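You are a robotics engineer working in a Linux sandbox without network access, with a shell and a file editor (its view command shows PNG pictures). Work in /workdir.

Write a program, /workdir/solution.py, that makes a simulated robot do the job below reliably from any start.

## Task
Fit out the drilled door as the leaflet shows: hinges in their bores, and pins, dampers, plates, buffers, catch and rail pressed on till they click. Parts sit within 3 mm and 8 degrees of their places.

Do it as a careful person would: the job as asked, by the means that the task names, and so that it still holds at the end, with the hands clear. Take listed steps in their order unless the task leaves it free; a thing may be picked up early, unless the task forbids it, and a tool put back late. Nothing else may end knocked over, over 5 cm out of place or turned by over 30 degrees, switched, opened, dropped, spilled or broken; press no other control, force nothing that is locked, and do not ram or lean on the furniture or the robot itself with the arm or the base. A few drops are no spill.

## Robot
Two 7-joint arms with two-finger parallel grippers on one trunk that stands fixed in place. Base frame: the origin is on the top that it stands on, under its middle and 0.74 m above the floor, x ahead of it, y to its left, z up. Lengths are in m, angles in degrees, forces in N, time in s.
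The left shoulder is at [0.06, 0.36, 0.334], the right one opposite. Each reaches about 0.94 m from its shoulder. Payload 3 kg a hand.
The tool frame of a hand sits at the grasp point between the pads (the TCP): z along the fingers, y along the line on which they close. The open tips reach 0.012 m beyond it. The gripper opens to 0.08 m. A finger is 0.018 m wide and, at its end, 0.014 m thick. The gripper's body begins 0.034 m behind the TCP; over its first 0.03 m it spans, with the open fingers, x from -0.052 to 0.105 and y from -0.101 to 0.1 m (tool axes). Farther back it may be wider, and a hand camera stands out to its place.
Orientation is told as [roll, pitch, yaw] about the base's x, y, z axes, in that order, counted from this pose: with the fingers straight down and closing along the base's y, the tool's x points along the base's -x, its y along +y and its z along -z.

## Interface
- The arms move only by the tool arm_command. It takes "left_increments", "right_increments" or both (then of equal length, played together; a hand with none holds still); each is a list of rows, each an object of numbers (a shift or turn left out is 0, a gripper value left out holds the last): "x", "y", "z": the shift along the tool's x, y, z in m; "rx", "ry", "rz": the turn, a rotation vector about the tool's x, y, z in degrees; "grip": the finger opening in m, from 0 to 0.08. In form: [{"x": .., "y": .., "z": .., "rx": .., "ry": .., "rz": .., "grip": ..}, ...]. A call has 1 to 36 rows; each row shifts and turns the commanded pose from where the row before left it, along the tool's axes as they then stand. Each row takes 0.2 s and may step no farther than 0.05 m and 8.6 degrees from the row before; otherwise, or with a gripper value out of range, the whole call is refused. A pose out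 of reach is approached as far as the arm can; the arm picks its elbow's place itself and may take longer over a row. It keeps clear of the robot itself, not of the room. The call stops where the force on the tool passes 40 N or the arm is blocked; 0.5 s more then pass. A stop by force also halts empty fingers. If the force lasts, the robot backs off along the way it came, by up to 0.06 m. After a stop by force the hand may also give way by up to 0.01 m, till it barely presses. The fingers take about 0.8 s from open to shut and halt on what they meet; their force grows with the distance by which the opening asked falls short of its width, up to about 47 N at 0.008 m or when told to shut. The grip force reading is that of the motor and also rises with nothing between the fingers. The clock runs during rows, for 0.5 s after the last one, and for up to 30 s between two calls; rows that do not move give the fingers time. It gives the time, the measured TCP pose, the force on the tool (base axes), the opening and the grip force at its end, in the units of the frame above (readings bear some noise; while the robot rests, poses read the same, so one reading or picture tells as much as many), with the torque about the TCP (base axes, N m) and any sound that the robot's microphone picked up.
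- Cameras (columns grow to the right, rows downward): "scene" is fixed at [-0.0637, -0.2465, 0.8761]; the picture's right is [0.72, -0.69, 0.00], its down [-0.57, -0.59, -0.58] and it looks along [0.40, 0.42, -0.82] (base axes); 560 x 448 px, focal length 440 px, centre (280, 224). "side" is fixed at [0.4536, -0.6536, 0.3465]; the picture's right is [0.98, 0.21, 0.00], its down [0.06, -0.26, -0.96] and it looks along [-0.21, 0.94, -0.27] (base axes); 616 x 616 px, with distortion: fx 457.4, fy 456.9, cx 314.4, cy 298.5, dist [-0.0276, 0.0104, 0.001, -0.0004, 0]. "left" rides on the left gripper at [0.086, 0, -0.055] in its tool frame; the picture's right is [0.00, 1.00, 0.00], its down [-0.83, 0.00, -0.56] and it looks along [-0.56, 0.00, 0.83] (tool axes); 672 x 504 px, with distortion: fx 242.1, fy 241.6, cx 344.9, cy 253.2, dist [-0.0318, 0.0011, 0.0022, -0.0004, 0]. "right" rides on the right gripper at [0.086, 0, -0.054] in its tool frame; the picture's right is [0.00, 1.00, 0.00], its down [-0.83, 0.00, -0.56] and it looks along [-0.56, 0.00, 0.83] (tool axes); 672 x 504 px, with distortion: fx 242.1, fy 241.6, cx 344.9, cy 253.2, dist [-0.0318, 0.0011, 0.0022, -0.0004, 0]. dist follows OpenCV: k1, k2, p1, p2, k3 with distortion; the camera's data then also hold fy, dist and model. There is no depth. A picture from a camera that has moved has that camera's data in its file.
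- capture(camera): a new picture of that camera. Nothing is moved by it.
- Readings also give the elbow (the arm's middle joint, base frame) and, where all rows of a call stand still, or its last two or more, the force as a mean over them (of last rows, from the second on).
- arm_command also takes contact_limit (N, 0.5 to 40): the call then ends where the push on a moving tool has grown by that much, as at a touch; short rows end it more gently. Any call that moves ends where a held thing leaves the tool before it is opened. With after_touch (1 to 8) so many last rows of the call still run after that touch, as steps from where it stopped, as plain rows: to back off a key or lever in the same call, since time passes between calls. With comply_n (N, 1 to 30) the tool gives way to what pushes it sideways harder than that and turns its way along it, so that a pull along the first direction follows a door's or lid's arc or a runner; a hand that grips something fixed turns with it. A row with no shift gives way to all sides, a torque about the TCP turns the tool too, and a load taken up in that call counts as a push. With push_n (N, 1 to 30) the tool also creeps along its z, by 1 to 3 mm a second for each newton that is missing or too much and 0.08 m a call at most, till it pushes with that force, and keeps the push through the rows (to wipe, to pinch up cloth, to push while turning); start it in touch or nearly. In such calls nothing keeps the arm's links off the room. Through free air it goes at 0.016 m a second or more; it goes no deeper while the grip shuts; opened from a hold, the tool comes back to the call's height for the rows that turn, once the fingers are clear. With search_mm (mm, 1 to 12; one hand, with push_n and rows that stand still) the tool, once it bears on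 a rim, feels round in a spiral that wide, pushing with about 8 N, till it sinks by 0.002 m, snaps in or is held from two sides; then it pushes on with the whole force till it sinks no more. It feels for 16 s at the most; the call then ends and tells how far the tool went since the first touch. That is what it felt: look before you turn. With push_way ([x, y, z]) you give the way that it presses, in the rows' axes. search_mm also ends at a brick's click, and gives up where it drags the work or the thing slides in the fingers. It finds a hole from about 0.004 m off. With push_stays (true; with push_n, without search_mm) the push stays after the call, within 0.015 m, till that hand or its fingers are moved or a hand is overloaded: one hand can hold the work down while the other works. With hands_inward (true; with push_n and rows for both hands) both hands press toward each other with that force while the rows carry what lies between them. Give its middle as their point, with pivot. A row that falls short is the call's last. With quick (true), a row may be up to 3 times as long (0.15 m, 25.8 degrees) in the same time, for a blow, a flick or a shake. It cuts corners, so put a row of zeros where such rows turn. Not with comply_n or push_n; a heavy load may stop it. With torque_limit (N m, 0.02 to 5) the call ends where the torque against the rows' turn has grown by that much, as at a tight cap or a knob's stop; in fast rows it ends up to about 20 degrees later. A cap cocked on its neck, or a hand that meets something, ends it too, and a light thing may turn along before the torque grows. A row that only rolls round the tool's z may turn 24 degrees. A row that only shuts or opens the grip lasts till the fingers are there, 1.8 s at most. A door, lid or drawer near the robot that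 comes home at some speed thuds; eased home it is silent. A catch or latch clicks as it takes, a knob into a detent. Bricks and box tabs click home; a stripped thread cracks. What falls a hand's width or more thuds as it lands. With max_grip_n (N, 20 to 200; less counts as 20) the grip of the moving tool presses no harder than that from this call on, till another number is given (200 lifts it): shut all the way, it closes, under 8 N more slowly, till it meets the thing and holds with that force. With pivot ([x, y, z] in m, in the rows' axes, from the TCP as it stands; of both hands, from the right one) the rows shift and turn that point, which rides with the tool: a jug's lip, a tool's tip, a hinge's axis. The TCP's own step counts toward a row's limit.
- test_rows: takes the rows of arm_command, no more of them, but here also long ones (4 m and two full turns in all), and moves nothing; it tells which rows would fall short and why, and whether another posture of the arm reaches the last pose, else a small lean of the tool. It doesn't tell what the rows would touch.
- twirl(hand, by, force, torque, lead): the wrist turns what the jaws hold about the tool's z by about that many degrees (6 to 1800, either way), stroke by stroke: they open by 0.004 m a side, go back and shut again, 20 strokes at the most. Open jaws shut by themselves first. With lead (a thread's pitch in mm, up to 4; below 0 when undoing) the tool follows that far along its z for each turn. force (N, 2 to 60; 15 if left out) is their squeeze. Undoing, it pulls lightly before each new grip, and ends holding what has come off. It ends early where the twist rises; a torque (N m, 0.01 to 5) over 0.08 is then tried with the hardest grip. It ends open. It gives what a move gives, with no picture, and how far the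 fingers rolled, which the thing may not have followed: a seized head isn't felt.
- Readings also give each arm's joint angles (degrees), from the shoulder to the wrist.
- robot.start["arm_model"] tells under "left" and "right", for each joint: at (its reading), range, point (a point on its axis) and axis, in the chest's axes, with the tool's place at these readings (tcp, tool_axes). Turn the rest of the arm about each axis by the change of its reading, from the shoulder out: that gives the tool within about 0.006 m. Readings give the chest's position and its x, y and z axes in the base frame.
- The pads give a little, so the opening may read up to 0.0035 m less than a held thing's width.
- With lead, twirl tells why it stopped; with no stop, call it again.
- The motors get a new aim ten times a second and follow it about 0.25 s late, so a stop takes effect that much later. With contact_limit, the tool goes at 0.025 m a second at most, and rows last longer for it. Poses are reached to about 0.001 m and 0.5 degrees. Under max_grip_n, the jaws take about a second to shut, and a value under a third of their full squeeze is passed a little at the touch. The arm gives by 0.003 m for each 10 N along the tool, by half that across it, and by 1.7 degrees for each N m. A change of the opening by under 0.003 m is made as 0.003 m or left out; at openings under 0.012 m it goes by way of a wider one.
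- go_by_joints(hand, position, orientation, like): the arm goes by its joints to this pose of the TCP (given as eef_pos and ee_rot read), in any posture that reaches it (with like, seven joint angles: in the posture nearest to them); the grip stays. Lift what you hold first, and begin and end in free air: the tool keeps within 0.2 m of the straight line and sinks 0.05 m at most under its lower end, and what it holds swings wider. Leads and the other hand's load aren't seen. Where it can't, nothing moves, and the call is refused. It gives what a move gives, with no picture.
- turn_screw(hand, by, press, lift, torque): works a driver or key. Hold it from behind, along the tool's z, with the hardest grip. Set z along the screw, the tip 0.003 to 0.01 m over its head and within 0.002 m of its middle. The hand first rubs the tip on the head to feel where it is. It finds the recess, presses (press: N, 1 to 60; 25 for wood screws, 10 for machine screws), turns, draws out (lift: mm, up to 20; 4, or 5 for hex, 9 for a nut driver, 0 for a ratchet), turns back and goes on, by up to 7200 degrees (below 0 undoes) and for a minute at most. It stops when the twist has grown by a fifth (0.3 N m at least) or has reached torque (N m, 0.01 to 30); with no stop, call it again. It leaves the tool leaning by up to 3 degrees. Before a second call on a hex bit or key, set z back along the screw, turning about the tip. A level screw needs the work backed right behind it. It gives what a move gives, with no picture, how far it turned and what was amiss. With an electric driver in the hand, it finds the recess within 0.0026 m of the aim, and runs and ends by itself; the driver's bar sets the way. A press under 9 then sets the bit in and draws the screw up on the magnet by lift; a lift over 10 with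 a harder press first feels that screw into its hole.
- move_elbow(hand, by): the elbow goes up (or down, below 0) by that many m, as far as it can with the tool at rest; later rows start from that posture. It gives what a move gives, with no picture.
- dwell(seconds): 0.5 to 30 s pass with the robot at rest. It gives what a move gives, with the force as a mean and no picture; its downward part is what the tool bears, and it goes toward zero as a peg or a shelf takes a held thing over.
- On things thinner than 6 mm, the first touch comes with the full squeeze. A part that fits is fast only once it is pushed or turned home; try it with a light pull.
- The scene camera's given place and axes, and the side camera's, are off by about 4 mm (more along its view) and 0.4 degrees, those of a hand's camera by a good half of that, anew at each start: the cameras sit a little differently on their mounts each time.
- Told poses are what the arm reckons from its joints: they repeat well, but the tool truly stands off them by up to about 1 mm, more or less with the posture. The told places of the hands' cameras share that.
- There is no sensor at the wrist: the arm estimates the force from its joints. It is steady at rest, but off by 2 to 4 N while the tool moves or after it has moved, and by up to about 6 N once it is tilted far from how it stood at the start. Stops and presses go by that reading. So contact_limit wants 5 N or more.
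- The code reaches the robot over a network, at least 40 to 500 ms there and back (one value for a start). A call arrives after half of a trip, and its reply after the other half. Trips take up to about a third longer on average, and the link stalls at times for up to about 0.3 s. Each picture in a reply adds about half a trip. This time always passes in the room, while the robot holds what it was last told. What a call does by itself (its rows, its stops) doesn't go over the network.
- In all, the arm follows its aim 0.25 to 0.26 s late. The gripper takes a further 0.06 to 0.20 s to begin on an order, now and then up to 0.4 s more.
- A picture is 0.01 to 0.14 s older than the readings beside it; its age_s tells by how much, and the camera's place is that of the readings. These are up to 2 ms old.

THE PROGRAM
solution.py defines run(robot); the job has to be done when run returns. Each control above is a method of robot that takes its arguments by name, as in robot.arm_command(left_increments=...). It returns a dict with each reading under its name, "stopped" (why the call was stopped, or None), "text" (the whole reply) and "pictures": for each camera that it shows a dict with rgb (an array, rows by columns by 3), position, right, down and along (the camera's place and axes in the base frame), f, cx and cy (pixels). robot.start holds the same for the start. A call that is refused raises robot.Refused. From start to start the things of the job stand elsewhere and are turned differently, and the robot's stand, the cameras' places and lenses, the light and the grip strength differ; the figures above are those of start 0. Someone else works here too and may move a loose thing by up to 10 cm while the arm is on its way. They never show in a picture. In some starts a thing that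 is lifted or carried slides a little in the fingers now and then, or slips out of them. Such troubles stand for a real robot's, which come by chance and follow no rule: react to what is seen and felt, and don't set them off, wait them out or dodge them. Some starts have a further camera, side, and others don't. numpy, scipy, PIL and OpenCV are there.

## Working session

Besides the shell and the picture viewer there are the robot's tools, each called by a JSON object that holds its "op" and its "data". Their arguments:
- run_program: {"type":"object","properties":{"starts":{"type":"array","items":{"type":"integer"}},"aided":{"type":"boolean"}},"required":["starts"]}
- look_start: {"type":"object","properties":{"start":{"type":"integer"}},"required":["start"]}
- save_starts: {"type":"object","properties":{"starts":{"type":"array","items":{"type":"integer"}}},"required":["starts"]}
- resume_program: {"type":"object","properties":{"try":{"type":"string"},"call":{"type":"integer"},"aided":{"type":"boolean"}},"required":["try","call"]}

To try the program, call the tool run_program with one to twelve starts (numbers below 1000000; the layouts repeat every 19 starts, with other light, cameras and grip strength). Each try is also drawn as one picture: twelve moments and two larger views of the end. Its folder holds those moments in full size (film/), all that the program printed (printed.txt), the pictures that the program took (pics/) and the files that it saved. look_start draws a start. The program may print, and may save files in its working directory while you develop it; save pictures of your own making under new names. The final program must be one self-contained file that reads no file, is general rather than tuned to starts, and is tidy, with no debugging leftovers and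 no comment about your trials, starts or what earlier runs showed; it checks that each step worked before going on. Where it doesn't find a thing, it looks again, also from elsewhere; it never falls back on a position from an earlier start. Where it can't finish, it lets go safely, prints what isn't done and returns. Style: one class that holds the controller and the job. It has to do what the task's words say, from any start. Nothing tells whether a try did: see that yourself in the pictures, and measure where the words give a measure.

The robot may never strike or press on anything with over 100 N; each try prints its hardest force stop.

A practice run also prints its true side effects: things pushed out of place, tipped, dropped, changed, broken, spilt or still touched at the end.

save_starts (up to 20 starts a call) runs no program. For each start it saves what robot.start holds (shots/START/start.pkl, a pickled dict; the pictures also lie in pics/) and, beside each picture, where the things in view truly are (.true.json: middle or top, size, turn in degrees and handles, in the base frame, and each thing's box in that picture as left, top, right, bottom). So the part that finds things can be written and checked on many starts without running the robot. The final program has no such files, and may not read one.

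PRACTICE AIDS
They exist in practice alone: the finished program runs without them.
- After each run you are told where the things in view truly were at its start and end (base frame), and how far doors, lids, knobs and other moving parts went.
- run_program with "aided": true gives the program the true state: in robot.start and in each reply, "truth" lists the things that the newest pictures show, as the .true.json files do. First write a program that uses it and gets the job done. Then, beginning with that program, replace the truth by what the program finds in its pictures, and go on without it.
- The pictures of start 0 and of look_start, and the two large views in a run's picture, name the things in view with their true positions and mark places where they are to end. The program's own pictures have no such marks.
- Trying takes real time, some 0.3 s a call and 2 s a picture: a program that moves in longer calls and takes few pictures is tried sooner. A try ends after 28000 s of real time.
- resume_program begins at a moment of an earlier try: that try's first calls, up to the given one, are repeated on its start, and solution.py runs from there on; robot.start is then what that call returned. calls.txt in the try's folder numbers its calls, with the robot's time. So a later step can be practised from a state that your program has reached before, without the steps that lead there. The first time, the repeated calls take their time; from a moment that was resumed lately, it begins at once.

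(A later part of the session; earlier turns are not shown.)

```bash
cd /workdir; cat dev/src/a_geo.py dev/src/b_things.py
```

```text
"""Fits out a drilled cabinet door with two arms, guided by the hand cameras.

Lengths are in mm, angles in degrees, forces in N; poses are 4 x 4 matrices in the base frame.
A solid is a box or cylinder: its pose, with the half sizes and a "round" flag in the last row.
"""
import heapq
from itertools import product
from types import SimpleNamespace as Record

import cv2
import numpy as np
from scipy.spatial.transform import Rotation

X, Y, Z = np.eye(3)


class Setback(Exception):
    """A step did not go as planned and has to be tried afresh."""


# ---------------------------------------------------------------- geometry

def shift(vector):
    vector = np.asarray(vector, float)
    pose = np.tile(np.eye(4), vector.shape[:-1] + (1, 1))
    pose[..., :3, 3] = vector
    return pose


def turn(axis, angle=1.0):
    vector = np.multiply.outer(angle, axis)
    pose = shift(0 * vector)
    pose[..., :3, :3] = Rotation.from_rotvec(vector.reshape(-1, 3), degrees=True).as_matrix().reshape(
        vector.shape + (3,))
    return pose


def turn_vector(pose):
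    return Rotation.from_matrix(pose[..., :3, :3]).as_rotvec(degrees=True)


def put(pose, points):
    return np.asarray(points) @ np.swapaxes(pose[..., :3, :3], -1, -2) + (
        pose[:3, 3] if pose.ndim == 2 else pose[..., None, :3, 3])


def unit(vectors):
    vectors = np.asarray(vectors) + 1e-9
    return vectors / np.linalg.norm(vectors, axis=-1, keepdims=True)


def combine(*stacks):
    """All products of one pose from each stack."""
    poses = np.eye(4)[None]
    for stack in stacks:
        poses = (poses[:, None] @ np.reshape(stack, (-1, 4, 4))).reshape(-1, 4, 4)
    return poses


inv, norm = np.linalg.inv, np.linalg.norm
DOWN = turn(Y, 180)


def box(x0, x1, y0, y1, z0, z1, pose=np.eye(4), is_round=False):
    solid = pose @ shift([(x0 + x1) / 2, (y0 + y1) / 2, (z0 + z1) / 2])
    solid[3] = abs(x1 - x0) / 2, abs(y1 - y0) / 2, abs(z1 - z0) / 2, is_round
    return solid


def cylinder(radius, z0, z1, pose=np.eye(4)):
    return box(-radius, radius, -radius, radius, z0, z1, pose, True)


def place(pose, solids):
    frames = np.array(solids)
    frames[..., 3, :] = 0, 0, 0, 1
    placed = pose[..., None, :, :] @ frames
    placed[..., 3, :] = np.asarray(solids)[..., 3, :]
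    return placed


def grown(solids, margin):
    solids = np.array(solids)
    solids[..., 3, :3] += margin
    return solids


def clearance(bodies, obstacles, far=20.0):
    """The gap between each body (a stack of solids) and the obstacles, by separating axes."""
    a, b = bodies.reshape(-1, 4, 4), np.reshape(obstacles, (-1, 4, 4))
    gaps = np.full(len(a), far)
    if len(a):
        size_a, size_b = ((abs(s[:, :3, :3]) * s[:, 3:, :3]).sum(2) for s in (a, b))
        low, high = (a[:, :3, 3] - size_a).min(0) - far, (a[:, :3, 3] + size_a).max(0) + far
        near = ((b[:, :3, 3] + size_b > low) & (b[:, :3, 3] - size_b < high)).all(1)
        b, size_b = b[near], size_b[near]
        i, j = np.nonzero(np.logical_and.reduce(
            [abs(a[:, k, 3:] - b[:, k, 3]) - size_a[:, k:k + 1] - size_b[:, k] < far for k in range(3)]))
        for start in range(0, len(i), 20000):
            chunk = slice(start, start + 20000)
            np.minimum.at(gaps, i[chunk], separation(a[i[chunk]], b[j[chunk]]))
    return gaps.reshape(bodies.shape[:-2]).min(-1)


def separation(a, b):
    apart = (a[:, :3, 3] - b[:, :3, 3])[:, None]
    u, v = a[:, :3, :3].transpose(0, 2, 1), b[:, :3, :3].transpose(0, 2, 1)
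    radial = [apart - w[:, 2:] * (apart * w[:, 2:]).sum(2, keepdims=True) for w in (u, v)]
    axes = unit(np.concatenate([u, v, np.cross(u[:, :, None], v[:, None]).reshape(-1, 9, 3), *radial], 1))
    gap = abs((axes * apart).sum(2))
    for s in (a, b):
        x, y, z = np.moveaxis(abs(axes @ s[:, :3, :3]) * s[:, 3:, :3], 2, 0)
        gap -= z + np.where(s[:, 3, 3:] > 0, np.hypot(x, y), x + y)
    return gap.max(1)


def blocked(points, eye, solids):
    """Which points have one of the solids between them and the eye."""
    solids = np.reshape(solids, (-1, 4, 4))
    half = solids[:, 3:, :3] - 0.1
    start = (points - solids[:, None, :3, 3]) @ solids[:, :3, :3]
    ray = (eye - points) @ solids[:, :3, :3] + 1e-9
    first, last = (-half * np.sign(ray) - start) / ray, (half * np.sign(ray) - start) / ray
    r = solids[:, 3, 3] > 0
    a, b = (ray[r, :, :2] ** 2).sum(2), (start[r, :, :2] * ray[r, :, :2]).sum(2)
    root = np.sqrt(np.maximum(b * b - a * ((start[r, :, :2] ** 2).sum(2) - half[r, :, 0] ** 2), 0))
    first[r, :, :2], last[r, :, :2] = ((-b - root) / a)[..., None], ((-b + root) / a)[..., None]
    return (np.minimum(last.min(2), 1) > np.maximum(first.max(2), 0) + 1e-5).any(0)


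# ---------------------------------------------------------------- the robot

UPPER_ARM, FOREARM, HAND = np.array([[82.5, 0, 316], [-82.5, 0, 384], [-88, 0, 207]])
ACROSS = turn(X, 90)
PALM = np.array([
    box(-21, 21, -104, 104, -60, -32), box(-34, 34, -106, 106, -140, -56), box(-55, -20, -23, 23, -83, -36),
    box(-18, 18, -17, 17, -19, 17, shift([88, 0, -65]) @ turn(Y, -34)), box(30, 85, -10, 10, -100, -68),
    cylinder(52, -295, -100)])
SPREAD = 7
FINGERS = np.array([box(-width, width, 0, side * thickness, z0, z1) for side in (1, -1)
                    for width, thickness, z0, z1 in ((9, 14.5, -2, 12), (10, 21, -14, -2), (11, 27, -34, -14))])


def fingers(opening):
    solids = np.tile(FINGERS, np.shape(opening) + (1, 1, 1))
    solids[..., 1, 3] += np.multiply.outer(opening, np.sign(FINGERS[:, 1, 3])) / 2
    return solids


def hand_solids(opening):
    return np.concatenate([fingers(opening), PALM])


def arm_frames(arm, joints):
    """The frames of the shoulder, the upper arm, the forearm, the wrist and the tool."""
    q = np.moveaxis(joints * arm.signs, -1, 0)
    shoulder = shift(arm.shoulder) @ turn(Z, q[0])
    upper = shoulder @ turn(Y, q[1]) @ turn(Z, q[2])
    fore = upper @ shift(UPPER_ARM) @ turn(Y, q[3])
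    wrist = fore @ shift(FOREARM) @ turn(Z, q[4]) @ turn(Y, q[5])
    return shoulder, upper, fore, wrist, wrist @ shift(HAND) @ turn(Z, q[6])


def arm_solids(arm, joints):
    """The solids of the upper arm, those of the forearm, and the tool's pose."""
    shoulder, upper, fore, wrist, tool = arm_frames(arm, joints)
    upper = [place(shoulder, [cylinder(60, -125, 125, ACROSS)]),
             place(upper, [cylinder(65, 0, 290), cylinder(65, -115, 115, shift(UPPER_ARM) @ ACROSS)])]
    lower = [place(fore, [cylinder(65, 60, 384, shift([-82.5, 0, 0]))]), place(wrist, [cylinder(58, -130, 130, ACROSS)])]
    return np.concatenate(upper, -3), np.concatenate(lower, -3), tool


def postures(arm, poses):
    """For each tool pose, the joint angles of many postures that reach it and the strain of each."""
    q7 = np.arange(arm.limits[6, 0] + 4, arm.limits[6, 1], 6.0) * arm.signs[6]
    wrist = poses[:, None] @ turn(Z, -q7)
    reach = ((poses[:, None, None, :3, 3] - arm.shoulder) @ wrist[..., :3, :3])[..., 0, :] - HAND
    a, b = norm(UPPER_ARM), norm(FOREARM)
    lean_a, lean_b = np.arctan2(UPPER_ARM[0], UPPER_ARM[2]), np.arctan2(FOREARM[0], FOREARM[2])
    with np.errstate(invalid="ignore"):
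        q4 = lean_a - lean_b + np.arccos(((reach ** 2).sum(-1) - a * a - b * b) / (2 * a * b))
        x, z = a * np.sin(lean_a - q4) + FOREARM[0], a * np.cos(lean_a - q4) + FOREARM[2]
        q5 = np.arcsin(-reach[..., 1] / x)
    i, j = np.nonzero(np.isfinite(q5))
    q5 = np.stack([q5[i, j], np.pi - q5[i, j]], 1)
    q6 = np.arctan2(x[i, j, None] * np.cos(q5), z[i, j, None]) - np.arctan2(reach[i, j, :1], reach[i, j, 2:])
    q4, q5, q6 = np.degrees(np.broadcast_arrays(q4[i, j, None], q5, q6))
    upper = wrist[i, j, None] @ turn(Y, -q6) @ turn(Z, -q5) @ turn(Y, -q4)
    q1, q2, q3 = np.degrees([np.arctan2(upper[..., 1, 2], upper[..., 0, 2]), np.arccos(np.clip(upper[..., 2, 2], -1, 1)),
                             np.arctan2(upper[..., 2, 1], -upper[..., 2, 0])])
    found = np.stack([q1, q2, q3, q4, q5, q6, 0 * q1 + q7[j, None]], -1)
    found = np.concatenate([found, found * [1, -1, 1, 1, 1, 1, 1] + [180, 0, 180, 0, 0, 0, 0]], 1) * arm.signs
    middle, span = arm.limits.mean(1), np.diff(arm.limits)[:, 0] / 2
    found = (found - middle + 180) % 360 - 180 + middle
    room = span - abs(found - middle)
    elbow_drop = np.tile(1 - upper[..., 2, :3] @ UPPER_ARM / a, 2)
    load = (3 * np.exp(-np.maximum(room, 0) / [12, 8, 12, 6, 12, 10, 12]).sum(-1) + 1.5 * elbow_drop
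            + 3 * np.exp((30 - found[..., 3]) / 8) + (found[..., 4] / 110) ** 2)
    joints, strain = np.zeros((len(poses), len(q7), 4, 7)), np.full((len(poses), len(q7), 4), np.inf)
    joints[i, j], strain[i, j] = found, np.where(room.min(-1) > 3, load, np.inf)
    return joints.reshape(-1, 4 * len(q7), 7), strain.reshape(-1, 4 * len(q7))


def best_postures(arm, poses, near, pull=0.003):
    """The easiest posture for each pose, drawn towards the joint angles near, and its cost."""
    joints, cost = postures(arm, poses)
    cost = cost + pull * norm(joints - np.reshape(near, (-1, 1, 7)), axis=2)
    best = np.arange(len(poses)), cost.argmin(1)
    return joints[best], cost[best]
from a_geo import *


# ---------------------------------------------------------------- the things

def at(x=0.0, y=0.0, z=0.0):
    return shift([x, y, z])


def line(a, b, step):
    """Edge samples: rows of point, direction and length."""
    a, b = np.array([a, b], float)
    count = max(1, round(norm(b - a) / step))
    points = a + np.outer((np.arange(count) + 0.5) / count, b - a)
    return np.c_[points, np.tile(np.r_[unit(b - a), norm(b - a) / count], (count, 1))]


def ring(radius, pose, step=1.5):
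    count = max(12, round(2 * np.pi * radius / step))
    spokes = pose @ turn(Z, np.arange(count) * 360 / count) @ shift(radius * X)
    return np.c_[spokes[:, :3, 3], spokes[:, :3, 1], np.full(count, 2 * np.pi * radius / count)]


def rectangle(x, y, pose, step=1.5):
    corners = put(pose, [[x, y, 0], [-x, y, 0], [-x, -y, 0], [x, -y, 0]])
    return np.vstack([line(corners[i - 1], corners[i], step) for i in range(4)])


def shape(name, solids, marks=(), step=1.5, unseen=(), spots=(), rests=(), shaft=0, pinches=(), turns=1, travel=0):
    """A rigid thing's model.

    Marks are edges beside those of the solids; unseen solids have no edges. Spots are (point, the way
    it faces, tint). Rests are the directions that can point down when it lies loose. It looks the same
    in so many turns about its z, and goes home by travel from where it first meets its seat.
    """
    edges = list(marks)
    for solid in solids:
        pose, (x, y, z, is_round) = np.r_[solid[:3], [[0, 0, 0, 1]]], solid[3]
        for end in (pose @ at(z=z), pose @ at(z=-z)):
            edges.append(ring(x, end, step) if is_round else rectangle(x, y, end, step))
        if not is_round:
            edges += [line(*put(pose, [[a, b, -z], [a, b, z]]), step) for a in (x, -x) for b in (y, -y)]
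    edges = np.vstack(edges)
    middle = (edges[:, :3].min(0) + edges[:, :3].max(0)) / 2
    every_solid = np.array([*solids, *unseen])
    return Record(name=name, solids=every_solid, turned=[s for s in solids if s[3, 3]], edges=edges, step=step,
                  middle=middle, radius=norm(edges[:, :3] - middle, axis=1).max(), spots=spots, rests=rests,
                  shaft=shaft, travel=travel or shaft, symmetry=turn(Z, np.arange(turns) * 360 / turns),
                  grasps=np.concatenate([grasps(every_solid, *pinch) for pinch in pinches]) if pinches else None)


GRASP = np.dtype([("pose", float, (4, 4)), ("width", float), ("use", int), ("cost", float)])
MOVING, PASSING, FITTING = range(3)
ON_X, ON_Z = turn(Z, 90), turn(X, 90)


def grasps(solids, pinch, width, use, cost=0.0):
    """The ways to close the fingers on a point along the y of the pinch, and what they are good for."""
    on_pad = np.array([[x, 0, z] for x in (0, 5.5, -5.5) for z in (8.5, 3.5)])
    found = np.zeros(48 * len(on_pad), GRASP)
    found["pose"] = combine(pinch, turn(Z, [0, 180]), turn(Y, np.arange(0, 360, 15)), shift(-on_pad))
    found["width"], found["use"] = width, use
    found["cost"] = cost + np.tile(0.08 * abs(on_pad[:, 0]) + 0.08 * on_pad[:, 2], 48)
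    way_in = place(at(z=-12), hand_solids(width + SPREAD))
    return found[clearance(place(found["pose"], np.concatenate([hand_solids(width + 4), way_in])), solids, 2.0) > 1.4]


def rough_grasps(form, pose, draw, count):
    """Grasps from all sides that are only good for moving a part that lies at this pose."""
    tools = turn(Z, draw(-180, 180, count)) @ DOWN @ turn(Y, draw(-25, 45, count)) @ turn(X, draw(-1, 1, count) ** 3 * 20)
    tools = inv(pose) @ shift(put(pose, form.middle + 2 * Z * (form.shaft > 0))) @ tools
    solids = place(inv(tools), form.solids)
    x, y, z = np.moveaxis(abs(solids[..., 1, :3]) * solids[..., 3, :3], 2, 0)
    half = z + np.where(solids[..., 3, 3] > 0, np.hypot(x, y), x + y)
    low, high = (solids[..., 1, 3] - half).min(1), (solids[..., 1, 3] + half).max(1)
    on_pad = np.c_[draw(-6, 6, count), -(low + high) / 2, draw(3, 9.5, count)]
    found = np.zeros(count, GRASP)
    found["pose"], found["width"] = tools @ shift(-on_pad), high - low
    found["cost"] = 0.03 * on_pad[:, 0] ** 2 + 0.1 * on_pad[:, 2] + 0.1 * (high - low - np.min(high - low))
    return found[(high - low < 70) & (clearance(place(found["pose"], PALM[:3]), form.solids, 3.0) > 2)]


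DARK, ORANGE, BLUE = range(3)


def peg(name, shaft_radius, shaft, head_radius, length, tint, marks=()):
    return shape(name, [cylinder(shaft_radius, 2.5, shaft), cylinder(head_radius, shaft, length)], marks, step=1.0,
                 unseen=[cylinder(shaft_radius / 2, 0, 2.5)], rests=(-Z, Z, X), shaft=shaft, turns=24,
                 spots=[([0, 0, z], 0 * Z, tint) for z in (4, shaft, shaft + 3)],
                 pinches=[(at(z=length - 3.5), 2 * head_radius, FITTING), (at(z=shaft - 5), 2 * shaft_radius, PASSING),
                          (at(z=shaft - 6.3), 2 * shaft_radius, PASSING, 0.4)])


TABLE = box(-300, 900, -1000, 1000, -100, 0)
TRUNK = [cylinder(48, 0, 95), box(-95, 62, -40, 40, 90, 122), cylinder(28, 0, 900, at(z=100) @ turn(Y, -14.5))]
BOARD = shape("board", [box(-135, 135, -254, -226, 0, 16), box(-85, 85, -329, -301, 0, 16),
                        box(-140, -112, -329, -301, 0, 16)],
              [ring(3.8 if x < 50 else 2.7, at(x, -240, 16)) for x in range(-115, 116, 46)]
              + [ring(4.8, at(-126, -315, 16)), rectangle(153, 378, at(), 4), rectangle(155, 380, at(z=-9), 4)],
              step=4, unseen=[box(-155, 155, -380, 380, -9, 0)])
DOOR = shape("door", [box(-110, 110, -180, 180, -18, 0)],
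             [ring(radius, at(x, y * side)) for x, y, radius in (
                 (87.5, 105, 17.3), (81.5, 129, 3.8), (81.5, 81, 3.8), (-25, 64, 3.7), (-90, 155, 2.5))
              for side in (1, -1)] + [ring(4.8, at(-88))], step=4)
SHEET = turn(Y, -60)
LEAFLET = shape("leaflet", [box(8, 305, -210, 210, -1, 0, SHEET)],
                [rectangle(43.5, y, SHEET @ at(x, side * y), 4) for x, y, side in (
                    (58.5, 100.5, 1), (58.5, 100.5, -1), (232.5, 100.5, 1), (232.5, 100.5, -1), (145.5, 50.2, 1),
                    (145.5, 50.2, -1))] + [rectangle(34, 56, SHEET @ at(53, -101), 2)],
                step=8, unseen=[box(0, 305, -210, 210, -150, -1, SHEET)])

HINGE = shape(
    "hinge", [cylinder(17, 0, 12), box(-15, 2, -33, 33, 12, 13.5), box(-4, 16, -10, 10, 13.5, 22),
              box(3, 15, -8, 8, 22, 70)],
    [ring(4, at(-6, y, 13.5)) for y in (24, -24)] + [ring(2.75, at(3, 0, z) @ turn(Y, 90)) for z in (33, 57)],
    rests=(-Z, [1, 0, 0.035], [-1, 0, 0.3], [0.7, 0.7, 0.1], [0.7, -0.7, 0.1], [-0.5, 0.75, 0.4], [-0.5, -0.75, 0.4]),
    pinches=[(at(9, 0, 60), 16, FITTING), (at(9, 0, 60) @ ON_X, 12, FITTING, 0.5), (at(9, 0, 34), 16, PASSING),
             (at(9, 0, 34) @ ON_X, 12, PASSING), (at(0, 0, 6), 34, PASSING, 1)], travel=12)
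DAMPER = shape(
    "damper", [box(-8.75, 8.75, -10.75, 10.75, 0, 22), box(-21.75, -8.75, -8.5, 8.5, 0, 21)],
    [rectangle(6.15, 8.15, at(z=z)) for z in (0, 22)] + [ring(4.75, at(-15.5, 0, 21))],
    spots=[([-15.5, 0, 21], Z, BLUE)] * 4 + [([0, 0, 22], Z, DARK), ([0, 0, 0], -Z, DARK)],
    rests=(-Z, Z, X, -X, Y, -Y), travel=48,
    pinches=[(at(0, 0, 16), 21.5, FITTING), (at(-6.5, 0, 17) @ ON_X, 30.5, FITTING, 1), (at(0, 0, 4.5), 21.5, PASSING),
             (at(-15, 0, 10.5), 17, PASSING), (at(-6.5, 0, 4.5) @ ON_X, 30.5, PASSING), (at(-5, 0, 11) @ ON_Z, 22, PASSING)])
PLATE = shape(
    "plate", [box(-8.75, 8.75, -10.75, 10.75, 0, 24), box(8.75, 11.75, -26, 26, 6, 22)],
    [rectangle(6.15, 8.15, at(z=z)) for z in (0, 24)] + [ring(3, at(8.75, y, 14) @ turn(Y, 90)) for y in (18.5, -18.5)],
    spots=[([0, 0, 24], Z, DARK), ([0, 0, 0], -Z, DARK)] * 2,
    rests=(-Z, Z, X, -X, [-0.66, 0.75, 0], [-0.66, -0.75, 0]), travel=26,
    pinches=[(at(-2.5, 0, 18.5), 21.5, FITTING), (at(1.5, 0, 17) @ ON_X, 20.5, FITTING), (at(-2.5, 0, 4.5), 21.5, PASSING),
             (at(-2.5, 0, 12) @ ON_Z, 24, PASSING)] + [(at(10.25, y, 14) @ ON_X, 3, PASSING, 1) for y in (20, -20)])
PIN = peg("pin", 3.5, 12, 6, 22, DARK)
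BUFFER = peg("buffer", 2.5, 9, 7, 20, ORANGE)
CATCH = peg("catch", 4.5, 10, 9, 22, BLUE, [ring(5.8, at(z=22), 1)])
RAIL = shape(
    "rail", [cylinder(6, -82, 82, at(z=45) @ ACROSS)] + [
        cylinder(radius, z0, z1, at(y=y)) for y in (64, -64) for radius, z0, z1 in ((3.5, 0, 11), (5.2, 11, 40))],
    step=2.5, rests=(-Z, X, -X), shaft=11, turns=2,
    pinches=[(at(z=45) @ ON_X, 12, FITTING), (at(0, 64, 26) @ ON_X, 10.4, PASSING), (at(0, 64, 26), 10.4, PASSING)])
SMALL_PARTS = (HINGE, DAMPER, PLATE, PIN, BUFFER, CATCH)

CUPS = [at(87.5, y, -12) for y in (105, -105)]
STEPS = [
    [(HINGE, cup) for cup in CUPS],
    [(PIN, cup @ at(-6, y, 1.5)) for cup in CUPS for y in (24, -24)],
    [(DAMPER, cup @ at(9, 0, 22)) for cup in CUPS],
    [(PLATE, cup @ at(9, 0, 44)) for cup in CUPS],
    [(BUFFER, at(-90, 155, -9)), (BUFFER, at(-90, -155, -9)), (CATCH, at(-88, 0, -10))],
    [(RAIL, at(-25, 0, -11))]]
```

```bash
cd /workdir; cat dev/src/c_vis.py
```

```text
from b_things import *


# ---------------------------------------------------------------- seeing

def make_view(picture, correction, screens):
    axes = Rotation.from_matrix(np.transpose([picture[key] for key in ("right", "down", "along")])).as_rotvec(degrees=True)
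    told = shift(1000 * np.array(picture["position"])) @ turn(axes)
    rgb = picture["rgb"].astype(np.float32)
    smooth = cv2.GaussianBlur(np.log(rgb + 25), (0, 0), 0.9)
    du, dv = (cv2.Sobel(smooth, -1, *order, scale=1 / 8) for order in ((1, 0), (0, 1)))
    tensor = np.dstack([(du * du - dv * dv).mean(2), (2 * du * dv).mean(2)])
    white = np.median(rgb[-50:], axis=(0, 1))
    red, green, blue = np.moveaxis(cv2.GaussianBlur(rgb, (0, 0), 0.7) * (white.mean() / white) + 8, 2, 0)
    hue, tinge = np.log(red / blue), np.log(green * green / red / blue)
    tints = np.dstack([np.minimum((80 - green) / 20, (0.3 - tinge) / 0.15) - np.maximum(abs(hue) - 0.3, 0) * 5,
                       (hue - 0.55) / 0.35, np.minimum(-hue - 0.35, np.log(blue / green)) / 0.25]).clip(0, 1)
    return Record(told=told, pose=told @ correction, rgb=rgb, tensor=tensor, tints=tints, screens=screens,
                  noise=np.sqrt(np.median(norm(tensor, axis=2))), distortion=picture.get("dist", np.zeros(5)),
                  focus=np.array([picture["f"], picture.get("fy", picture["f"])]),
                  centre=np.array([picture["cx"], picture["cy"]]))


def project(view, points):
    local = (points - view.pose[:3, 3]) @ view.pose[:3, :3]
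    x, y = np.moveaxis(np.clip(local[..., :2] / np.maximum(local[..., 2:], 1e-3), -2, 2), -1, 0)
    k1, k2, p1, p2, k3 = view.distortion
    r = x * x + y * y
    gain = 1 + r * (k1 + r * (k2 + r * k3))
    return np.stack([x * gain + 2 * p1 * x * y + p2 * (r + 2 * x * x),
                     y * gain + 2 * p2 * x * y + p1 * (r + 2 * y * y)], -1) * view.focus + view.centre


def sample(image, pixels):
    return cv2.remap(image, pixels.astype(np.float32), None, cv2.INTER_LINEAR)


def in_sight(view, points, screens):
    pixels = project(view, points)
    inside = ((pixels > 6) & (pixels < np.array(view.rgb.shape[1::-1]) - 7)).all(-1)
    eye, screens = view.pose[:3, 3], np.concatenate([view.screens, np.reshape(screens, (-1, 4, 4))])
    if inside.any():
        middle = points[inside].mean(0)
        spread, way = norm(points[inside] - middle, axis=1).max(), eye - middle
        along = np.clip((screens[:, :3, 3] - middle) @ way / (way @ way), 0, 1)[:, None]
        near = norm(screens[:, :3, 3] - middle - along * way, axis=1) < spread + norm(screens[:, 3, :3], axis=1)
        inside[inside] = ~blocked(points[inside], eye, screens[near])
    return inside


def outline(form, poses, view, screens, every=1):
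    """The edge samples of a shape at several poses, and which of them the view shows."""
    eyes = put(inv(poses), view.pose[None, :3, 3])
    edges = [np.broadcast_to(form.edges, (len(poses),) + form.edges.shape)]
    for solid in form.turned:
        x, y, _ = np.moveaxis((eyes - solid[:3, 3]) @ solid[:3, :3], 2, 0)
        flank = line(*np.outer([-1, 1], solid[:3, 2] * solid[3, 2]) + solid[:3, 3], form.step)
        for side in (1, -1):
            angle = np.arctan2(y, x) + side * np.arccos(np.minimum(1, solid[3, 0] / np.hypot(x, y)))
            offset = solid[3, 0] * np.stack([np.cos(angle), np.sin(angle)], 2) @ solid[:3, :2].T
            edges.append(flank + np.pad(offset, ((0, 0), (0, 0), (0, 4))))
    edges = np.concatenate(edges, 1)[:, ::every]
    own = edges[..., :3].reshape(-1, 3)
    shown = ~blocked(own, np.repeat(eyes[:, 0], edges.shape[1], 0), form.solids).reshape(edges.shape[:2])
    points, ways = put(poses, edges[..., :3]), edges[..., 3:6] @ poses[:, :3, :3].transpose(0, 2, 1)
    shown[shown] = in_sight(view, points[shown], screens)
    pixels = project(view, points)
    normals = unit((project(view, points + ways / 2) - pixels)[..., ::-1] * [1, -1])
    lengths = every * edges[..., 6] * norm(np.cross(ways, unit(view.pose[:3, 3] - points)), axis=2)
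    return points, pixels, normals, lengths * shown


def nearest_edges(view, pixels, normals, sigma):
    """For each sample, the offset in pixels of the likeliest picture edge, and the trust in it."""
    steps = np.arange(-2.5 * sigma - 1, 2.5 * sigma + 1.01, 0.5)
    tensor = sample(view.tensor, pixels[:, None] + steps[:, None] * normals[:, None])
    energy = norm(tensor, axis=2) + 1e-12
    u, v = normals.T[..., None]
    aligned = np.maximum((tensor[..., 0] * (u * u - v * v) + tensor[..., 1] * 2 * u * v) / energy, 0)[:, 1:-1]
    before, peak, after = np.sqrt([energy[:, :-2], energy[:, 1:-1], energy[:, 2:]])
    offset = steps[1:-1] + np.clip((before - after) / np.minimum(before - 2 * peak + after, -1e-9) / 4, -0.5, 0.5)
    trust = ((peak >= before) & (peak > after)) * aligned ** 2 * np.exp(-(offset / sigma) ** 2 / 2) / (
        1 + (3 * view.noise / peak) ** 2)
    best = np.arange(len(pixels)), trust.argmax(1)
    return offset[best], trust[best]


def fit(form, pose, views, screens, slack=(20, 20, 20, 30, 30, 30), sigmas=(3, 2, 1.5, 1.2, 1, 0.8, 0.8),
        axes=np.eye(4), calibrate=False):
    """Moves a shape onto the edges in the views.

    Slack is how far it is expected to shift and turn along the axes. With calibrate, the mounting
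    of the camera is corrected too. Gives the pose, and the matched and the visible edge length.
    """
    stiffness = 1 / np.square(tuple(slack) + ((4, 4, 6, 0.6, 0.6, 0.6) if calibrate else (1e-4,) * 6))
    total, axes = np.zeros(12), axes[:3, :3]
    for sigma in sigmas:
        pivot = put(pose, form.middle)
        matrix, pull, matched, visible = np.diag(stiffness), -stiffness * total, 0, 0
        for view in views:
            edges = outline(form, pose[None], view, screens)
            points, pixels, normals, lengths = (part[edges[3] > 0] for part in edges)
            if len(points):
                offset, trust = nearest_edges(view, pixels, normals, sigma)
                slope = 10 * ((project(view, points + np.eye(3)[:, None] / 10) - pixels) * normals).sum(2).T
                rows = np.c_[slope @ axes, np.radians(np.cross(points - pivot, slope)) @ axes,
                             -slope @ view.pose[:3, :3],
                             -np.radians(np.cross(points - view.pose[:3, 3], slope)) @ view.pose[:3, :3]]
                matrix += rows.T @ (rows * trust[:, None])
                pull += rows.T @ (trust * offset)
                matched, visible = matched + trust @ lengths, visible + lengths.sum()
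        change = np.linalg.solve(matrix, pull)
        total += change
        pose = shift(pivot + axes @ change[:3]) @ turn(axes @ change[3:6]) @ shift(-pivot) @ pose
        for view in views if calibrate else ():
            view.pose = view.pose @ shift(change[6:9]) @ turn(change[9:])
    return pose, matched, visible


def colouring(form, poses, view, screens, nudges=np.zeros((1, 2))):
    """How well the tints in the view agree with the shape's spots, for each pose and each nudge in pixels."""
    score = np.zeros((len(poses), len(nudges)))
    for point, facing, tint in form.spots:
        points = put(poses, [point])[:, 0]
        faces = (poses[:, :3, :3] @ facing * unit(view.pose[:3, 3] - points)).sum(1) >= 0.25 * norm(facing)
        seen = sample(view.tints, project(view, points)[:, None] + nudges)[..., tint]
        score += (faces & in_sight(view, points, screens))[:, None] * 24 * (seen - 0.65)
    return score


def sharpness(view, point):
    """The view's pixels per mm at a point."""
    return view.focus[0] / norm(view.pose[:3, 3] - point)


def sweep(form, poses, shifts, views, screens, tolerance):
    """A coarse score for each of the poses, moved by each of the small shifts."""
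    middle, scores = put(poses, [form.middle]).mean((0, 1)), 0
    for view in views:
        _, pixels, normals, lengths = outline(form, poses, view, screens, every=1 + len(form.edges) // 130)
        nudges = project(view, middle + shifts) - project(view, middle)
        energy = norm(view.tensor, axis=2) + 1e-12
        strength = energy / (energy + (5 * view.noise) ** 2)
        angle = np.arctan2(view.tensor[..., 1], view.tensor[..., 0])
        size = 2 * int(tolerance * sharpness(view, middle) / 2 + 0.5) + 1
        maps = np.array([cv2.blur(cv2.dilate(strength * np.maximum(np.cos(angle - k * np.pi / 4), 0) ** 2,
                                             np.ones((size, size))), (size, size)) for k in range(8)], np.float32)
        way = np.round(np.arctan2(normals[..., 1], normals[..., 0]) * 8 / np.pi).astype(int) % 8
        i, j = np.nonzero(lengths)
        stride = [1, maps.shape[2]]
        index = way[i, j] * maps[0].size + np.round(pixels[i, j]).astype(int) @ stride
        score = colouring(form, poses, view, screens, nudges)
        for k, nudge in enumerate(np.round(nudges).astype(int) @ stride):
            score[:, k] += np.bincount(i, lengths[i, j] * (maps.take(index + nudge, mode="clip") - 0.45), len(poses))
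        scores = scores + score / len(views)
    return scores


def rating(form, pose, views, screens):
    """How strongly the views speak for a shape at a pose, in mm of edge."""
    total = 0
    for view in views:
        _, pixels, normals, lengths = (part[0] for part in outline(form, pose[None], view, screens))
        total += lengths @ (nearest_edges(view, pixels, normals, 1.3)[1] - 0.3)
        total += colouring(form, pose[None], view, screens).item()
    return total / len(views)


def floor(points, solids):
    """The height of the highest of the upright solids under each point."""
    local = (points - solids[:, None, :3, 3]) @ solids[:, :3, :3]
    under = (abs(local[..., :2]) <= solids[:, 3:, :2]).all(2)
    return (under * (solids[:, 2, 3:] + solids[:, 3, 2:3])).max(0)


def resting_poses(form, spot, supports):
    """Poses in which the shape could rest about a spot: flat, leaning over a step, or stuck in a hole."""
    around = spot + put(turn(Z, np.arange(0, 360, 45)), [[0.8 * form.radius, 0, 0]])[:, 0]
    heights = floor(around, supports)
    downhill = (heights.mean() - heights) @ (around - spot)
    leans = [(np.eye(4), height) for height in np.unique(np.round(np.r_[heights, floor(spot[None], supports)]))]
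    if np.ptp(heights) > 3 and not form.shaft:
        leans.append((turn(unit(np.cross(Z, downhill)), 22), heights.min()))
    groups = []
    for down, (lean, height) in product(form.rests, leans):
        upright = np.eye(4)
        upright[:3, :3] = Rotation.align_vectors([-Z], [down])[0].as_matrix()
        is_round = len(form.turned) == 2 and abs(down[2]) == 1
        poses = lean @ turn(Z, np.arange(0, 1 if is_round else 360, 10.0)) @ upright @ shift(-form.middle)
        lowest = put(poses, form.edges[:, :3])[..., 2].min(1) - 2.5 * (is_round and down[2] < 0)
        groups.append(shift(spot * [1, 1, 0] + np.outer(height - lowest, Z)) @ poses)
        if form.shaft and down[2] == -1 and height > 20:
            groups += [at(z=-depth) @ groups[-1] for depth in (form.shaft / 2, form.shaft)]
    return groups


def recognise(forms, spot, views, supports, screens, reach=12):
    """The likeliest (rating, shape, pose) readings of the thing near a spot, best first."""
    shifts = grid(reach, reach, 2).reshape(-1, 3)
    shifts = shifts[norm(shifts, axis=1) <= reach + 1]
    guesses = []
    for form in forms:
        groups = resting_poses(form, spot, supports)
        scores = sweep(form, np.concatenate(groups), shifts, views, screens, 1.5)
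        best = []
        for poses, score in zip(groups, np.split(scores, np.cumsum([len(poses) for poses in groups]))):
            for _ in range(min(2, len(poses))):
                i, j = np.unravel_index(score.argmax(), score.shape)
                best.append((score[i, j], form, shift(shifts[j]) @ poses[i]))
                score[np.arange(i - 3, i + 4) % len(score)] = -np.inf
        guesses += sorted(best, key=lambda guess: -guess[0])[:6]
    guesses.sort(key=lambda guess: -guess[0])
    readings = []
    for _, form, pose in guesses[:8]:
        pose = fit(form, pose, views, screens, (3, 3, 1.5, 4, 4, 8), (2.5, 2, 1.5, 1.2, 1))[0]
        readings.append((rating(form, pose, views, screens), form, pose))
    return sorted(readings, key=lambda reading: -reading[0])


def without(view, things, screens):
    """A copy of the view that lacks the edges of known things."""
    known = np.zeros(view.tensor.shape, np.float32)
    for thing in things:
        _, pixels, normals, lengths = (part[0] for part in outline(thing.shape, thing.pose[None], view, screens))
        half = 0.7 * thing.shape.step * sharpness(view, thing.pose[:3, 3]) + 1
        for pixel, (u, v) in zip(pixels[lengths > 0], normals[lengths > 0]):
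            ends = np.round([pixel + half * np.array([v, -u]), pixel - half * np.array([v, -u])]).astype(int)
            cv2.line(known, *ends.tolist(), (u * u - v * v, 2 * u * v), 7)
    alike = (known * view.tensor).sum(2, keepdims=True) > 0.5 * norm(view.tensor, axis=2, keepdims=True)
    return Record(**{**vars(view), "tensor": view.tensor * ~alike})


def grid(half_x, half_y, step):
    """A table of level points about the origin."""
    x, y = (step * np.arange(-(half // step), half // step + 1) for half in (half_x, half_y))
    return np.stack(np.meshgrid(x, y, [0.0], indexing="ij"), -1)[:, :, 0]


def locate(form, guess, reach, views, screens):
    """The pose of a large shape that stands within reach of a guess, and the share of its edges that match."""
    poses = combine(shift(grid(*reach, 24)), guess, turn(Z, np.arange(-12, 13, 3)))
    shifts = grid(8, 8, 8).reshape(-1, 3)
    scores = sweep(form, poses, shifts, views, screens, 9)
    fits = [fit(form, shift(shifts[scores[i].argmax()]) @ poses[i], views, screens, (20, 20, 0.001, 0.001, 0.001, 5),
                (5, 5, 4, 3, 2.5, 2, 1.5, 1.5)) for i in np.argsort(-scores.max(1))[:5]]
    pose, matched, visible = max(fits, key=lambda result: result[1])
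    return pose, matched / (visible + 100)


def prominence(points, views, screens):
    """How much each point of a table of points 3 mm apart stands out in all views, by each tint and by edges."""
    total, weights = 0, 0.05
    for view in views:
        energy, way = norm(view.tensor, axis=2), view.pose[:3, 3] - points
        cues = sample(np.dstack([view.tints, energy / (energy + 0.045 ** 2)]), project(view, points))
        weight = (in_sight(view, points.reshape(-1, 3), screens).reshape(way.shape[:2])
                  * (view.focus[0] * way[..., 2] / (way ** 2).sum(2)) ** 2)[..., None]
        total, weights = total + weight * np.sqrt(cv2.GaussianBlur(cues, (0, 0), 1.2)), weights + weight
    cues = (total / weights) ** 2
    return np.dstack([cv2.GaussianBlur(cues[..., :3], (0, 0), 0.8), cv2.GaussianBlur(cues[..., 3], (0, 0), 3.5)])


def clearest(views, point, screens, count):
    """Those of the views that show a point and what is round it best."""
    around = point + grid(8, 8, 8).reshape(-1, 3)
    worth = np.array([in_sight(view, around, screens).mean() * sharpness(view, point)
                      * unit(view.pose[:3, 3] - point)[2] for view in views])
    return [views[i] for i in np.argsort(-worth)[:count] if worth[i] > 0.4 * worth.max()]


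def settled(form, pose):
    """The pose, made to lie flat if it nearly does."""
    for down in form.rests:
        lean = np.cross(pose[:3, :3] @ unit(down), -Z)
        if pose[2, :3] @ unit(down) < -0.995:
            pivot = put(pose, form.middle)
            return shift(pivot) @ turn(np.degrees(lean)) @ shift(-pivot) @ pose
    return pose


def discover(points, ground, views, supports, screens):
    """The (rating, shape, pose) of the small parts that the views show on the given ground."""
    readings = []
    kinds = ([PIN], [BUFFER], [CATCH], [HINGE, DAMPER, PLATE])
    for forms, score, least in zip(kinds, np.moveaxis(prominence(points, views, screens), 2, 0), (0.27, 0.3, 0.15, 0.27)):
        score = score * ground
        peaks = (score == cv2.dilate(score, np.ones((7, 7)))) & (score > least)
        for spot, peak in zip(points[peaks], score[peaks]):
            best = clearest(views, spot, screens, 4)
            found = recognise(forms, spot, best, supports, screens, 0.3 * forms[0].radius + 4)[:1] if best else []
            LOG.append((spot, peak, found and (found[0][0], found[0][1].name)))
            readings += found
    parts = []
    for rated, form, pose in sorted(readings, key=lambda reading: -reading[0]):
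        if rated > 0.9 * form.radius and all(clearance(place(pose, form.solids), place(other_pose, other.solids))
                                             > (-0.5 if other.shaft else 3) for _, other, other_pose in parts):
            parts.append((rated, form, settled(form, pose)))
    return parts
LOG=[]
```

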